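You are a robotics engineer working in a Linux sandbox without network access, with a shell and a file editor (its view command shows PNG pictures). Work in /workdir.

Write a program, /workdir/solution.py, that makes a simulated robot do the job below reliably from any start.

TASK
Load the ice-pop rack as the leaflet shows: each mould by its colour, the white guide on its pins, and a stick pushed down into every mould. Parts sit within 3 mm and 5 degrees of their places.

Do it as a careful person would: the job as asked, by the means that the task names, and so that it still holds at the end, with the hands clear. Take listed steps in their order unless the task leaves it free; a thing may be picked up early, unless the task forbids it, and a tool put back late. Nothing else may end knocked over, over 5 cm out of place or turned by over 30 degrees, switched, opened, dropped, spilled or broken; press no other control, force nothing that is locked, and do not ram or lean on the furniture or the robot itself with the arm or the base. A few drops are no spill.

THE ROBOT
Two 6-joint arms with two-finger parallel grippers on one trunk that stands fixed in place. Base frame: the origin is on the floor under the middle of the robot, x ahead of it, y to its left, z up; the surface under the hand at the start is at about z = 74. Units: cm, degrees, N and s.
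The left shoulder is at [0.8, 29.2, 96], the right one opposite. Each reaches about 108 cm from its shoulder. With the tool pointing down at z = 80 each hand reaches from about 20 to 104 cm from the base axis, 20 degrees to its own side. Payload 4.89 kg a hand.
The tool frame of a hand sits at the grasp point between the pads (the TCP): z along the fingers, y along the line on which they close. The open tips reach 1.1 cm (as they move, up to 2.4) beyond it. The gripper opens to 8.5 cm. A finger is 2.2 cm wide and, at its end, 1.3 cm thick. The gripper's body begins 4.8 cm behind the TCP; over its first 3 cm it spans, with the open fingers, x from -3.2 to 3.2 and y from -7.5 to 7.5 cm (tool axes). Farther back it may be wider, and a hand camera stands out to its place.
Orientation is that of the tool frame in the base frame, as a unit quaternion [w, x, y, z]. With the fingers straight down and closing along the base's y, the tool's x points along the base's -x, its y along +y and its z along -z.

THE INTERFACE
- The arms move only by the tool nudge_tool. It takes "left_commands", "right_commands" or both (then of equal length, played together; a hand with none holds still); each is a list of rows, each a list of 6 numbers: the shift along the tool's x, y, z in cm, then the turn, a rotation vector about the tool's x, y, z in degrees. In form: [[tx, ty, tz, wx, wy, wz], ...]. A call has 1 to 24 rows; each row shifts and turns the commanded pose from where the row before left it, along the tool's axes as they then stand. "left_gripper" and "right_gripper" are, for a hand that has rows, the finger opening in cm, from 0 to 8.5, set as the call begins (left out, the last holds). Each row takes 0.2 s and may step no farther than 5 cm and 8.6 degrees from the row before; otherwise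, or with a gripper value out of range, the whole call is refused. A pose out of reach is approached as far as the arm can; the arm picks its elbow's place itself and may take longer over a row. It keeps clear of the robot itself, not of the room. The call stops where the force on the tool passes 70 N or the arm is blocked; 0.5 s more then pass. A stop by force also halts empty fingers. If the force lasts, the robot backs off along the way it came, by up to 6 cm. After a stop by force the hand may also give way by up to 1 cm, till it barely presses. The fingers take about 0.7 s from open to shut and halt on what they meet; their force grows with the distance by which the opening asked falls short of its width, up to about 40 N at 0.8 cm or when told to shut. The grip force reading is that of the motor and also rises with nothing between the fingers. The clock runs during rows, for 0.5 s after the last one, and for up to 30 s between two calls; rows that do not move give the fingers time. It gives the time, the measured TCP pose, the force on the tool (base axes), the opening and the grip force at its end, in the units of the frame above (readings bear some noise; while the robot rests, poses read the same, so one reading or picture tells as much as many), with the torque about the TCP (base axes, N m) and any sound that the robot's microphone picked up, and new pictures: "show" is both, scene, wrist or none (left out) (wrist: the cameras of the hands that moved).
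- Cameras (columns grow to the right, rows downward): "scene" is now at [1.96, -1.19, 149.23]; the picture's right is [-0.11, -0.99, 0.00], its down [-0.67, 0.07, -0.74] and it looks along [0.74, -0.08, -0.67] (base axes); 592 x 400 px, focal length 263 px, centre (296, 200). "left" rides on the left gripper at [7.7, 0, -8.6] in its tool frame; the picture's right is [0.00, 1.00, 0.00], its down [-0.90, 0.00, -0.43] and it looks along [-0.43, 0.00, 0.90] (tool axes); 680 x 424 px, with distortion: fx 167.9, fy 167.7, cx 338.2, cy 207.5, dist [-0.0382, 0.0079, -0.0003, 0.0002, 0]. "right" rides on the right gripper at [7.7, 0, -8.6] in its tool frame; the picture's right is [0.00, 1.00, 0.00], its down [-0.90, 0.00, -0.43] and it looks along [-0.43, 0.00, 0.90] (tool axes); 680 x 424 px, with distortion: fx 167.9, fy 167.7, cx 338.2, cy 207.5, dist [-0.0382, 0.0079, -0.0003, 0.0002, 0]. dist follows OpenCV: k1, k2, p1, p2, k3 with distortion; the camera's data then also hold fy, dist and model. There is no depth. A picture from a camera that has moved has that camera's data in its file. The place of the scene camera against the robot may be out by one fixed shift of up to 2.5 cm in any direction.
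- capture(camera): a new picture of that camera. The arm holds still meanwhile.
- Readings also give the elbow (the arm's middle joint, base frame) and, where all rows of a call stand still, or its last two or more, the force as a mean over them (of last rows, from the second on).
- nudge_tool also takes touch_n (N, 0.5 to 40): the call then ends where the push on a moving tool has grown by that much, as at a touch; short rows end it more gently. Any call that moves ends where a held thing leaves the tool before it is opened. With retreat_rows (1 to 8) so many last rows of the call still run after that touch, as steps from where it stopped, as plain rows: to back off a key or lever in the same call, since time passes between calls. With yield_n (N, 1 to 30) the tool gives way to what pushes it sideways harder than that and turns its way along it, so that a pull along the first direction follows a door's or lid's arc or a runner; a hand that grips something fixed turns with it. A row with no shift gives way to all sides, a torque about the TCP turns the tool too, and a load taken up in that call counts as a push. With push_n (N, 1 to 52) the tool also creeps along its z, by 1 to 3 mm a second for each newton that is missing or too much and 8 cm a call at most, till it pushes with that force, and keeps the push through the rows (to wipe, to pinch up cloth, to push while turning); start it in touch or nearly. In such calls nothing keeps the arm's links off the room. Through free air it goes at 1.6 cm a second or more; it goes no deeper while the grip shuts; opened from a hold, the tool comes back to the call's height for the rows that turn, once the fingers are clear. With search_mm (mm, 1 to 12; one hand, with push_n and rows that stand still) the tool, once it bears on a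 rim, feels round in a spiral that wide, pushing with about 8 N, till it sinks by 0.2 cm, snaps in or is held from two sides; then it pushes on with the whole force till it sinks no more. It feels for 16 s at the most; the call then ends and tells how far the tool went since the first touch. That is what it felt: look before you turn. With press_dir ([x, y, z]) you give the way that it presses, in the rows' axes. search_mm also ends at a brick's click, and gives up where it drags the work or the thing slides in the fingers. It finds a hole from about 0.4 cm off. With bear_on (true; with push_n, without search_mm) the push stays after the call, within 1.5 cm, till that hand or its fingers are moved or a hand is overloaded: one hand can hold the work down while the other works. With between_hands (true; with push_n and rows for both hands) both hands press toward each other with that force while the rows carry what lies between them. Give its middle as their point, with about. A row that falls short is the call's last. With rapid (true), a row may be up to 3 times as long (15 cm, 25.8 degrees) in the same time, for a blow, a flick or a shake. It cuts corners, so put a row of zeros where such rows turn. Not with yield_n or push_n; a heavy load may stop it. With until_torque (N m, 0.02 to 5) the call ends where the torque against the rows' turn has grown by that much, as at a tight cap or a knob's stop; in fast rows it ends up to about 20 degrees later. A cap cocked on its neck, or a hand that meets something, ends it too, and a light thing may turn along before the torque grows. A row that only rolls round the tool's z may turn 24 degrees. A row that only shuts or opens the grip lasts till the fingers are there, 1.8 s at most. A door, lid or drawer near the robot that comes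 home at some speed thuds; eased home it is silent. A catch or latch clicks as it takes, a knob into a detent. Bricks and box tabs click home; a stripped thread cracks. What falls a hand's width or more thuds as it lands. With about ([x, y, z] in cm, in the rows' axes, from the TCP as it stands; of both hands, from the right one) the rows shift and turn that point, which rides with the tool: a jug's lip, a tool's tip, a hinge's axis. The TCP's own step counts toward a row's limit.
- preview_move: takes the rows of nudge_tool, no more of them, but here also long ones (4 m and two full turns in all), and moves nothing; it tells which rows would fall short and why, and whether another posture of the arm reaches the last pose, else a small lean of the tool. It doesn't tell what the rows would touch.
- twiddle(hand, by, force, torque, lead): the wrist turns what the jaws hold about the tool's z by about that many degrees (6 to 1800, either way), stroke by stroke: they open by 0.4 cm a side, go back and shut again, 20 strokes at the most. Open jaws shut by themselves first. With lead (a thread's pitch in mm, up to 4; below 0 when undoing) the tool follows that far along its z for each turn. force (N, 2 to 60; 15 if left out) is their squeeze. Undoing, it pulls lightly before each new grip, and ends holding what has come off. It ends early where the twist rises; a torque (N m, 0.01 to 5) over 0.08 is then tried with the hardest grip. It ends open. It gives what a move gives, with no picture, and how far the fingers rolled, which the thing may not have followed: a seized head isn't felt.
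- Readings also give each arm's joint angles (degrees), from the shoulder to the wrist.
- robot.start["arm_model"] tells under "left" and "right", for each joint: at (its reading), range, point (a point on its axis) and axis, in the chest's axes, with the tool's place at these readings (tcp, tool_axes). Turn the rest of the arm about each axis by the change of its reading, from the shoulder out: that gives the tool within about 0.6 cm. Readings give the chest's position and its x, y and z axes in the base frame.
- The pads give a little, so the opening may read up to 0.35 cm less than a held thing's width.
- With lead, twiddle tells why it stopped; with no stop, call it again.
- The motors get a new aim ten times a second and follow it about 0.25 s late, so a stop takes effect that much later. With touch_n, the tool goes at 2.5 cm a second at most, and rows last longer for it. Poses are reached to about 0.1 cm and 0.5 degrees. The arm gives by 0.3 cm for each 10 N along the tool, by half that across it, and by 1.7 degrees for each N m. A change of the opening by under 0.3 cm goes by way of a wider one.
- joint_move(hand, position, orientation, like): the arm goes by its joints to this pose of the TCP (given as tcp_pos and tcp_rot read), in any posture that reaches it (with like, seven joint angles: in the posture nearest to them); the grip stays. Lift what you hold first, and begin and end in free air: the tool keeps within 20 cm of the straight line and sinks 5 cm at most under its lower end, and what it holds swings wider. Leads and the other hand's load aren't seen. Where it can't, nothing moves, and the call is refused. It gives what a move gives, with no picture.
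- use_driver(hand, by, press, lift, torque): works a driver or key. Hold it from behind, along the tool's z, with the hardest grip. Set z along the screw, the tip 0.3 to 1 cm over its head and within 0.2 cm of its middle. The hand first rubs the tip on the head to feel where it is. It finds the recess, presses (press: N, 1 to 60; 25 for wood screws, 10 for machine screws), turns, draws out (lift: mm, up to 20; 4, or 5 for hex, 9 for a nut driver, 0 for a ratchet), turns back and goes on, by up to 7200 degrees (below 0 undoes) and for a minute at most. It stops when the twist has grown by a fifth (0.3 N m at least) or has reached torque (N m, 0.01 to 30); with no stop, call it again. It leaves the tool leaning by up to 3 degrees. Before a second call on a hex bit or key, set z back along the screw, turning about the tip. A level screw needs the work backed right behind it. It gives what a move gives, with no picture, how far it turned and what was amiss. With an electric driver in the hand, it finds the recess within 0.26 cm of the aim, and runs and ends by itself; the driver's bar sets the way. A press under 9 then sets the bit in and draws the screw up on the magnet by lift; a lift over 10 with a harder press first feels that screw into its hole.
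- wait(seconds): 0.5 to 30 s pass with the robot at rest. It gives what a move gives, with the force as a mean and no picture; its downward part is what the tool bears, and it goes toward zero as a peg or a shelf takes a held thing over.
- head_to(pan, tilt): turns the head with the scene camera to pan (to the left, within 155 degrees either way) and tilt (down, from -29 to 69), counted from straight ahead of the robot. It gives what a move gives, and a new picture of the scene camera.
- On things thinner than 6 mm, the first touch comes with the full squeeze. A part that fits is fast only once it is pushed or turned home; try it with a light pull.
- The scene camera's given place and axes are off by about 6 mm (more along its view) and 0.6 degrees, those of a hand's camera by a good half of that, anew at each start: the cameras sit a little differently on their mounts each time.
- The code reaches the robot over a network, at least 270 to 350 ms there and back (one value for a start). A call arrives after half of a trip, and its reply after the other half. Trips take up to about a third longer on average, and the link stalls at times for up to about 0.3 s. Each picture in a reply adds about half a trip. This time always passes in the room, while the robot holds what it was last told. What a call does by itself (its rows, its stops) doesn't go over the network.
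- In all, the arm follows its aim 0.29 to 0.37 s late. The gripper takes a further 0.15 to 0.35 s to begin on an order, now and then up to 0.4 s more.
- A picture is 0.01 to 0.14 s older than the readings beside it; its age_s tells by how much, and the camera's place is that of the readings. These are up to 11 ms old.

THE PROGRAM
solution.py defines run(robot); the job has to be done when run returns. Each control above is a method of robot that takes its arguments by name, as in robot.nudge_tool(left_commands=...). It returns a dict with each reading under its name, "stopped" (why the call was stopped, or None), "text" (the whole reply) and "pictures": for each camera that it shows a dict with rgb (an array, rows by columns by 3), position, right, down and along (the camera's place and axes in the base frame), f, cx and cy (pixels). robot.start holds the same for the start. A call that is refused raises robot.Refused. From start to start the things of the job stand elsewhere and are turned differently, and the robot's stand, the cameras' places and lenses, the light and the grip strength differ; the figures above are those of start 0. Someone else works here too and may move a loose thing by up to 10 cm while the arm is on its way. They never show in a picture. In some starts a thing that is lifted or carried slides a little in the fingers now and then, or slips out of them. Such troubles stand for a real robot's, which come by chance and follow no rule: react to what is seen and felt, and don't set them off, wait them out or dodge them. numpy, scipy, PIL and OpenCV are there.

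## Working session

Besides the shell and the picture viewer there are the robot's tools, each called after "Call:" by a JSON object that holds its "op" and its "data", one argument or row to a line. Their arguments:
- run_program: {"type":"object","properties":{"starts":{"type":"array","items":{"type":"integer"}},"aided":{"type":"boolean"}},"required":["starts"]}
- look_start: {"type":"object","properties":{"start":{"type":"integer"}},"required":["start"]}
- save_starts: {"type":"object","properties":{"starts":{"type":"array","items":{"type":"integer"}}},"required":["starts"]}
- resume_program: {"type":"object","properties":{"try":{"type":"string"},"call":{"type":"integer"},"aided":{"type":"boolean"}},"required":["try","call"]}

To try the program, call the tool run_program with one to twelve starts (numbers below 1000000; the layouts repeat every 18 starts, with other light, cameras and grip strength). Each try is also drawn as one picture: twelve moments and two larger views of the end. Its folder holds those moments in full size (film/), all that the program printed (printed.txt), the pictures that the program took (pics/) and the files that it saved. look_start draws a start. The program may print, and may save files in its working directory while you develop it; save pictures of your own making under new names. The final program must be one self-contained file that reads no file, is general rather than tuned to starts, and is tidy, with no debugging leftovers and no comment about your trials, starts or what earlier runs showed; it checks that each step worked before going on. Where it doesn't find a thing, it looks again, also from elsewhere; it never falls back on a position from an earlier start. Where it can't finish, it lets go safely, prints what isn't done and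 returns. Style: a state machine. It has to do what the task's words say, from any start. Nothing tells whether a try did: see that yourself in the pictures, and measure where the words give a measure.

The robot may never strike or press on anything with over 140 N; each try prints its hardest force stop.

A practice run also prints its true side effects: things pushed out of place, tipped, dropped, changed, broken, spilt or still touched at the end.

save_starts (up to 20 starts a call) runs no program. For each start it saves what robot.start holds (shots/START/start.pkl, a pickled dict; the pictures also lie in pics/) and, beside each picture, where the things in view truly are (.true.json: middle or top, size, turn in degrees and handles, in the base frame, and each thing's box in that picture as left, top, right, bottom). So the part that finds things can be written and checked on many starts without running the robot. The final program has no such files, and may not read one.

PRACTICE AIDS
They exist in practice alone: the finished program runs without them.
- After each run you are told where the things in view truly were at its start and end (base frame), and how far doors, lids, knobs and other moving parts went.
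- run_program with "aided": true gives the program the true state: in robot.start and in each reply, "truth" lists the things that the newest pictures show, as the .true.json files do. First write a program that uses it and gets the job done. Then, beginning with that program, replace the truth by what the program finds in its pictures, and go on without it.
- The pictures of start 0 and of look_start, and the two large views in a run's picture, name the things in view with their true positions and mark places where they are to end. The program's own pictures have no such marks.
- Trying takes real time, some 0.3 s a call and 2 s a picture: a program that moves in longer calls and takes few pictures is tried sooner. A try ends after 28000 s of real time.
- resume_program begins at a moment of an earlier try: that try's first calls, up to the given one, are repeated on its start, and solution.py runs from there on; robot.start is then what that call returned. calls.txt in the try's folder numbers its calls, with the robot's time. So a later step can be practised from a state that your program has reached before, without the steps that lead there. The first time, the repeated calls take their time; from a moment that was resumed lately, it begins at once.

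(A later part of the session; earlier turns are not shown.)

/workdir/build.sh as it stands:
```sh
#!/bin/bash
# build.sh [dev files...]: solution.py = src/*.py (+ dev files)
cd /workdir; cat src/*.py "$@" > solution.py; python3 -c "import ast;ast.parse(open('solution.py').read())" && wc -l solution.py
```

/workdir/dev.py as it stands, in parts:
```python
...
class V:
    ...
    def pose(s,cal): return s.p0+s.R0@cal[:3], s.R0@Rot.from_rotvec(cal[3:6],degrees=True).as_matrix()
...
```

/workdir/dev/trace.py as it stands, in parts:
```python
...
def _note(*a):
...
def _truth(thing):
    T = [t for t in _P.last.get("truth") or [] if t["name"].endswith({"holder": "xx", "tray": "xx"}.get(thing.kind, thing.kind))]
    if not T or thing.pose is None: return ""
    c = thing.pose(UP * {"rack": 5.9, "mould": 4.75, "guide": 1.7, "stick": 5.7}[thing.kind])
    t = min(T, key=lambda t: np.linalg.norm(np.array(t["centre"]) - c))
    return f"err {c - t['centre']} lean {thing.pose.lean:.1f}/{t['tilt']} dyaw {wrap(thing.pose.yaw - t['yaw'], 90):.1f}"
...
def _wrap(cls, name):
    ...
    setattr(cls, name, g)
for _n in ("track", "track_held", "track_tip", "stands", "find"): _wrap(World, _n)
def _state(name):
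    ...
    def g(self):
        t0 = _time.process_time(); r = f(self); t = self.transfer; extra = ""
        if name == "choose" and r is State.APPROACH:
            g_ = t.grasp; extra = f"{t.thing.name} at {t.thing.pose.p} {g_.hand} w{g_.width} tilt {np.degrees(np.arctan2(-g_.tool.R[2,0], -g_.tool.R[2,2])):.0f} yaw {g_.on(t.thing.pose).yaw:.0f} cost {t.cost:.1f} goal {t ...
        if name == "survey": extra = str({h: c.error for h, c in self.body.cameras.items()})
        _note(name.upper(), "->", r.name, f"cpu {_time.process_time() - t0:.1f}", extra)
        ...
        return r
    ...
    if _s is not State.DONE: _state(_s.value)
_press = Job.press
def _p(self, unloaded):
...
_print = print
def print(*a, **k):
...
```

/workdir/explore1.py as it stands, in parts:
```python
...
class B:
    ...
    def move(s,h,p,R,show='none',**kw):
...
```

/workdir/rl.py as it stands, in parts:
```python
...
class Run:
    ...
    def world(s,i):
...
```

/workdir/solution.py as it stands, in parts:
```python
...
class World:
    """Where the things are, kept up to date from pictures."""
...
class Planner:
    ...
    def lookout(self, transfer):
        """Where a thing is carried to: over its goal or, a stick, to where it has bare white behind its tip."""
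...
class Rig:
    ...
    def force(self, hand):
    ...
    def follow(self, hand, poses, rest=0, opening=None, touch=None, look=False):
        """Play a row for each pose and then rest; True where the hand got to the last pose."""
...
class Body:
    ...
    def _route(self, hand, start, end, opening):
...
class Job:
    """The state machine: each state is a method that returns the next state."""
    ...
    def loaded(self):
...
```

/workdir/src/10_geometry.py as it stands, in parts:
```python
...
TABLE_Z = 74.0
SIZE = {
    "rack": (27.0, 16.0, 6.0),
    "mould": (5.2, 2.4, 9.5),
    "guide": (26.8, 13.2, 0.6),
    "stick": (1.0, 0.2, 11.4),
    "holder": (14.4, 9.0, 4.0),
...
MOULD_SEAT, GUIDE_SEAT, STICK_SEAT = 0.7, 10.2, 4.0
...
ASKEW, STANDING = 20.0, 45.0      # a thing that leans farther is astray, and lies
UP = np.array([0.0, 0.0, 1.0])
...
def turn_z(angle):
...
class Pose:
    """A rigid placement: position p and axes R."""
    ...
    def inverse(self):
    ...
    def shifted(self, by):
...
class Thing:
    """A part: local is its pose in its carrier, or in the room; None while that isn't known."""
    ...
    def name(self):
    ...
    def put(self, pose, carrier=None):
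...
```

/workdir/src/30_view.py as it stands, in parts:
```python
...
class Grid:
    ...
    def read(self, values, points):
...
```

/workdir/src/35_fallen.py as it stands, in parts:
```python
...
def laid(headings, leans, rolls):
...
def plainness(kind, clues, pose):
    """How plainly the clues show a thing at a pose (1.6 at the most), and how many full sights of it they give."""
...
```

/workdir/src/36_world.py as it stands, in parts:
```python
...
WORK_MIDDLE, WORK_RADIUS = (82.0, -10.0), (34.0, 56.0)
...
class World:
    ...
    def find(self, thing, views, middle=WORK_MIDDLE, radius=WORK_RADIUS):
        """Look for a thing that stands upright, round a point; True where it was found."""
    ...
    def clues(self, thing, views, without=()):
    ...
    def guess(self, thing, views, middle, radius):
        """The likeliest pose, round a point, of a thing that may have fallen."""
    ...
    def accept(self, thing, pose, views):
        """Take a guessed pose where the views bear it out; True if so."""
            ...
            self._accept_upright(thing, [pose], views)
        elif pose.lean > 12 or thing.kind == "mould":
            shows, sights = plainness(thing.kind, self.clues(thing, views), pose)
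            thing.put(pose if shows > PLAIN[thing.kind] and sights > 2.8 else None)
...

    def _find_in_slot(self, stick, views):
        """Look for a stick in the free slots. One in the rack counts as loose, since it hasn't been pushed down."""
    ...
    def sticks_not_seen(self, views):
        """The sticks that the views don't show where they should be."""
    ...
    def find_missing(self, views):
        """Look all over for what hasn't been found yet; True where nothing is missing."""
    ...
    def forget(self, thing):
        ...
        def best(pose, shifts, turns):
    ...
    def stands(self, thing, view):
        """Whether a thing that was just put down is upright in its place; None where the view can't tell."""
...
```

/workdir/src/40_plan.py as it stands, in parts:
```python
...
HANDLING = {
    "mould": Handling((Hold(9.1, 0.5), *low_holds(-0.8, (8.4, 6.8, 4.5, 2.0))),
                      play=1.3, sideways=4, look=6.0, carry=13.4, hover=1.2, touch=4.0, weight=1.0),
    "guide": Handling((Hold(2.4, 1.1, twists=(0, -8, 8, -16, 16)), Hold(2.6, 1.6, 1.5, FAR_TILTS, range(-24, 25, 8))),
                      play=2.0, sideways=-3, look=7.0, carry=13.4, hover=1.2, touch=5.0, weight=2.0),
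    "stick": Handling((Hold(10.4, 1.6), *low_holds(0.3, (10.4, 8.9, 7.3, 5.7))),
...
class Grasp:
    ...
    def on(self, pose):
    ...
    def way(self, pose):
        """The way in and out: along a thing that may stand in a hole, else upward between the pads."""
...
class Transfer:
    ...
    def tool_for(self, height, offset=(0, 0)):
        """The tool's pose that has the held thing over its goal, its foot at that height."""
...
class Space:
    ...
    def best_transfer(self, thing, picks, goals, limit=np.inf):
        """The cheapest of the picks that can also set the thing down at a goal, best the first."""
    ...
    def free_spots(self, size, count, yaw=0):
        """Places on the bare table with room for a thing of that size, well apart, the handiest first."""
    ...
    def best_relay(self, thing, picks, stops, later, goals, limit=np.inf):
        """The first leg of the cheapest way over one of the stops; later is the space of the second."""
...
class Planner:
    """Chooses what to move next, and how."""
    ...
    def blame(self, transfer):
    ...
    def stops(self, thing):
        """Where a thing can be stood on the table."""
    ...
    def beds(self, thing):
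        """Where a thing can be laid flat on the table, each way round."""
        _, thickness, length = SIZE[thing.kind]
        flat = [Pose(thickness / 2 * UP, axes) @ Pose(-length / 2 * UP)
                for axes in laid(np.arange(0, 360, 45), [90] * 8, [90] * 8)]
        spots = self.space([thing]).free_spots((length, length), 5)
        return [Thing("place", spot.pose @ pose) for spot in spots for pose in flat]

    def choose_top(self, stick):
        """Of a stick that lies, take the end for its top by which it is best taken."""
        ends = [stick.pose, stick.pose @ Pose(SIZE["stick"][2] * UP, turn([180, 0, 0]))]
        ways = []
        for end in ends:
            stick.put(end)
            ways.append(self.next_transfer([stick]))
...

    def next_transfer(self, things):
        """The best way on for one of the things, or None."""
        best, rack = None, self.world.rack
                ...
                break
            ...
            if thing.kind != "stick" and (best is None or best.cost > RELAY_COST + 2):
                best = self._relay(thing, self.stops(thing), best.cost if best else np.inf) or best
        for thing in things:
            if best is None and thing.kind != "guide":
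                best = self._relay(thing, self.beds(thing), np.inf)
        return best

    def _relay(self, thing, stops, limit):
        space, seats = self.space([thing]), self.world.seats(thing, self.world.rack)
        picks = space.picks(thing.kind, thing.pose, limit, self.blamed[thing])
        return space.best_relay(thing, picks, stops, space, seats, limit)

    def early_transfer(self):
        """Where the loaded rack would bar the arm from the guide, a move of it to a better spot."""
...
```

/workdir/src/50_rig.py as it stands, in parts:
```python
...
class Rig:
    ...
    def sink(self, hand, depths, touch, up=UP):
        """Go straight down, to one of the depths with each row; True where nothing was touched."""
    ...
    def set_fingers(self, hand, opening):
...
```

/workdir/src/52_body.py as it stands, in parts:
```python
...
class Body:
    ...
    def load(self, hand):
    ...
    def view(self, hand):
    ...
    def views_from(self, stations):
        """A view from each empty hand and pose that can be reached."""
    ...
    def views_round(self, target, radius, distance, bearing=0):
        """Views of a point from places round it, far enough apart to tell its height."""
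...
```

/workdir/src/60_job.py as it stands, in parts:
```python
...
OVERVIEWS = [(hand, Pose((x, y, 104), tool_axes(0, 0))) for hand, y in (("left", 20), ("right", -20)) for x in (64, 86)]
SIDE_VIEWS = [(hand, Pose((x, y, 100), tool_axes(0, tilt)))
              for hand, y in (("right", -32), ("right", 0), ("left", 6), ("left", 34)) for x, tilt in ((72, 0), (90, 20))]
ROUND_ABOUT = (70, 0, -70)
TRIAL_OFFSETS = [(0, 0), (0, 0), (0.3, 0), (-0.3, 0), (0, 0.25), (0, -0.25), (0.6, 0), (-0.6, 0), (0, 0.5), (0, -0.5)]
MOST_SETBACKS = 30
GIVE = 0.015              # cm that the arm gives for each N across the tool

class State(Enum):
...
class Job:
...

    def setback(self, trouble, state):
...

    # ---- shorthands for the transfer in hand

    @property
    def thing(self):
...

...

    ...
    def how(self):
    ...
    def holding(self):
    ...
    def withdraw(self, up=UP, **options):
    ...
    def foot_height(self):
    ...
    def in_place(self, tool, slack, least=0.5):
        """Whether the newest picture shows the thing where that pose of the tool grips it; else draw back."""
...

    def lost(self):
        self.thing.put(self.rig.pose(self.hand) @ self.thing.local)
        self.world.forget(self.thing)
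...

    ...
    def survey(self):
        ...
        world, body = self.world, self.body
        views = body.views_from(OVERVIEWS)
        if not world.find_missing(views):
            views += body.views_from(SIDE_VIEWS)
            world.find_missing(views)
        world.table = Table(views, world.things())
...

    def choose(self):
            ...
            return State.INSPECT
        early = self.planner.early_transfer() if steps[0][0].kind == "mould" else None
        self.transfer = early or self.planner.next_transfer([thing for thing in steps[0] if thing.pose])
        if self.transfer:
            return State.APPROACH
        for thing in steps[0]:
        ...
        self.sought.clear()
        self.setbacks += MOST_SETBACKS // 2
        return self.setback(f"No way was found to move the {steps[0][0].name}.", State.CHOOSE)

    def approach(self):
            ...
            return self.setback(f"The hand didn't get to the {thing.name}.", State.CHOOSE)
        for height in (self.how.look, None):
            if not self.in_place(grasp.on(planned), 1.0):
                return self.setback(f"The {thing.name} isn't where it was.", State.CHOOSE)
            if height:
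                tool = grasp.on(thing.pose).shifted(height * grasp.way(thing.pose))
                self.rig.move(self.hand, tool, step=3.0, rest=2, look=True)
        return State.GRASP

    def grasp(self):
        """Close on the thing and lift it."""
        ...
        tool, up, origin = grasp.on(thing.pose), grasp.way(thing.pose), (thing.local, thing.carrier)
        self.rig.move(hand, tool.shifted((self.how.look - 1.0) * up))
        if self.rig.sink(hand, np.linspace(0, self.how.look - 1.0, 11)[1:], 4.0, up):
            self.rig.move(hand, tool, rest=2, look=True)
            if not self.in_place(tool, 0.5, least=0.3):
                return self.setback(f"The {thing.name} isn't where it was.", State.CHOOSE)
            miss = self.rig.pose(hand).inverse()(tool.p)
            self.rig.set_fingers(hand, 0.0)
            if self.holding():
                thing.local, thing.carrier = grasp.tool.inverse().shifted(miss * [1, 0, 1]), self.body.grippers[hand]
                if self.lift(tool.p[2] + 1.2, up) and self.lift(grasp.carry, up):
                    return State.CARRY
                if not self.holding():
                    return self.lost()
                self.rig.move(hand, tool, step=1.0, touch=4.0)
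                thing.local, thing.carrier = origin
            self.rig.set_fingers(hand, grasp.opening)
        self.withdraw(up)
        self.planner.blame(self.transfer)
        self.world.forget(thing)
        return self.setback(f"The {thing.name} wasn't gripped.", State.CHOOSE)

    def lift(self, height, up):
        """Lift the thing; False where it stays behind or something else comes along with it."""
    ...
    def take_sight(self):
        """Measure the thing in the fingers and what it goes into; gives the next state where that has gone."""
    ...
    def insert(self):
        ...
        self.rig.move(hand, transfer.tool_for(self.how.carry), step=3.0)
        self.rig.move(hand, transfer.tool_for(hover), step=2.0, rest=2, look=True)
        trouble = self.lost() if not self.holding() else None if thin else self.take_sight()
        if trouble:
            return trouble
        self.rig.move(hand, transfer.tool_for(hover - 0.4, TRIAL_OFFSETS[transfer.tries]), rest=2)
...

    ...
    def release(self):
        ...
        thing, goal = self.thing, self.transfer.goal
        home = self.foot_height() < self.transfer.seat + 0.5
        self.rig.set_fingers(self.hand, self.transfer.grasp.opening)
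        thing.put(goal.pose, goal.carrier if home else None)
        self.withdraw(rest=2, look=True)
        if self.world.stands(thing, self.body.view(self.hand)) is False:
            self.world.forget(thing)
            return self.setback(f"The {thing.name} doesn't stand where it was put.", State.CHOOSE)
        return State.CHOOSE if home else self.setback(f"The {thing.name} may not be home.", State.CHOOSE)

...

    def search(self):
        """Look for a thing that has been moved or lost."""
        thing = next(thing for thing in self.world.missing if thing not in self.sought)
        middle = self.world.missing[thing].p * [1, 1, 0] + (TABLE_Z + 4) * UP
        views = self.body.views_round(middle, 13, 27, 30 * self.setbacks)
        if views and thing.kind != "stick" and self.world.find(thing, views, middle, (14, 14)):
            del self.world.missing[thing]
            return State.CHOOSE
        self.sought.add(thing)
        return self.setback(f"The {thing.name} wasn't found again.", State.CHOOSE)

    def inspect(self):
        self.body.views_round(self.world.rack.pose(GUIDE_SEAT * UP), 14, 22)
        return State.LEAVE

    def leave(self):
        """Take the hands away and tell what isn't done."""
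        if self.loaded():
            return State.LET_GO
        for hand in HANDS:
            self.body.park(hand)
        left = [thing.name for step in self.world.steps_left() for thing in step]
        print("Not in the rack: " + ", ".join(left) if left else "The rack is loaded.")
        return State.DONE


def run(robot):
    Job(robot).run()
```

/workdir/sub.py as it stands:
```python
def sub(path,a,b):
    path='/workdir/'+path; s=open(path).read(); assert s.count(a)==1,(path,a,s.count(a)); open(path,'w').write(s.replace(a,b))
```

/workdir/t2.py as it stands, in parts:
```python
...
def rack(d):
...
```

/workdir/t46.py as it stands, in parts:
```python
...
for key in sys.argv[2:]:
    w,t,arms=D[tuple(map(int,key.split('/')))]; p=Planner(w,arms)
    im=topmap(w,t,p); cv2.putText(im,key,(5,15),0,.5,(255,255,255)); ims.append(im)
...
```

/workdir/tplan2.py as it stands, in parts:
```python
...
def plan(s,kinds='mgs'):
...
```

View /tmp/a.png

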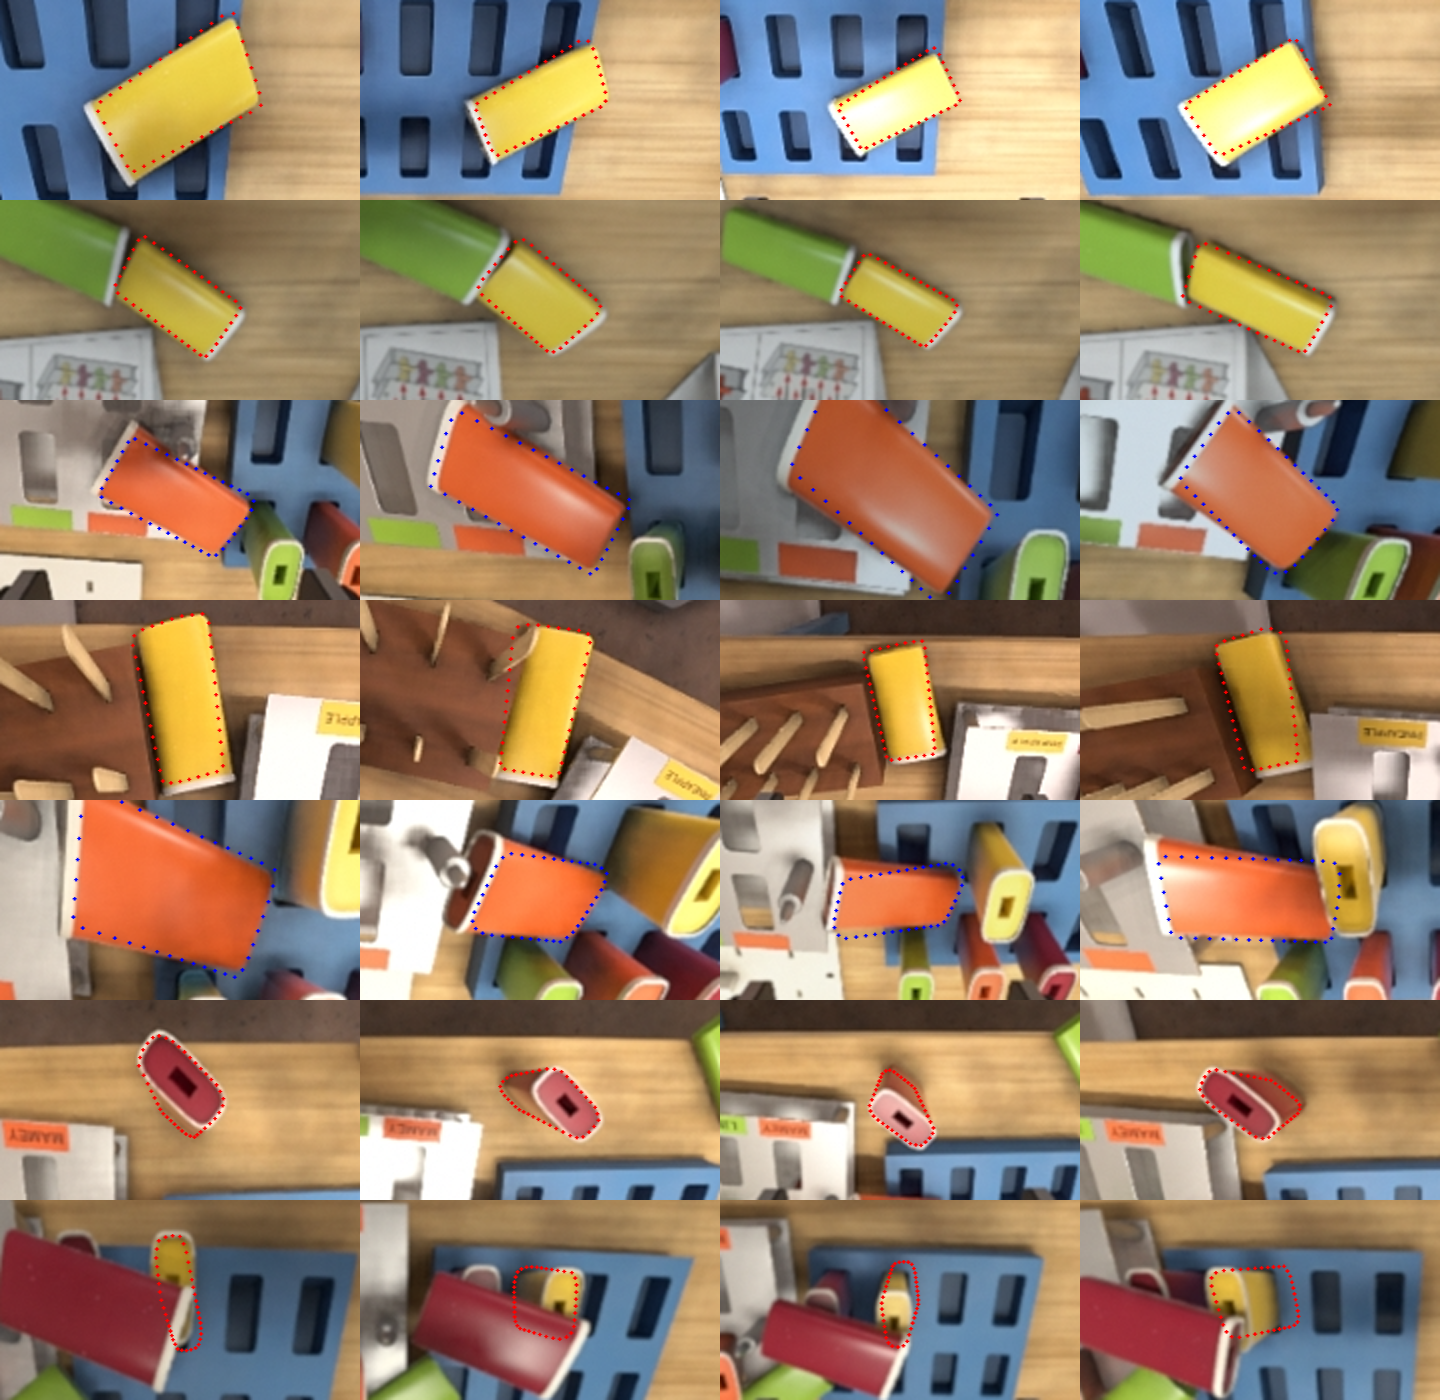

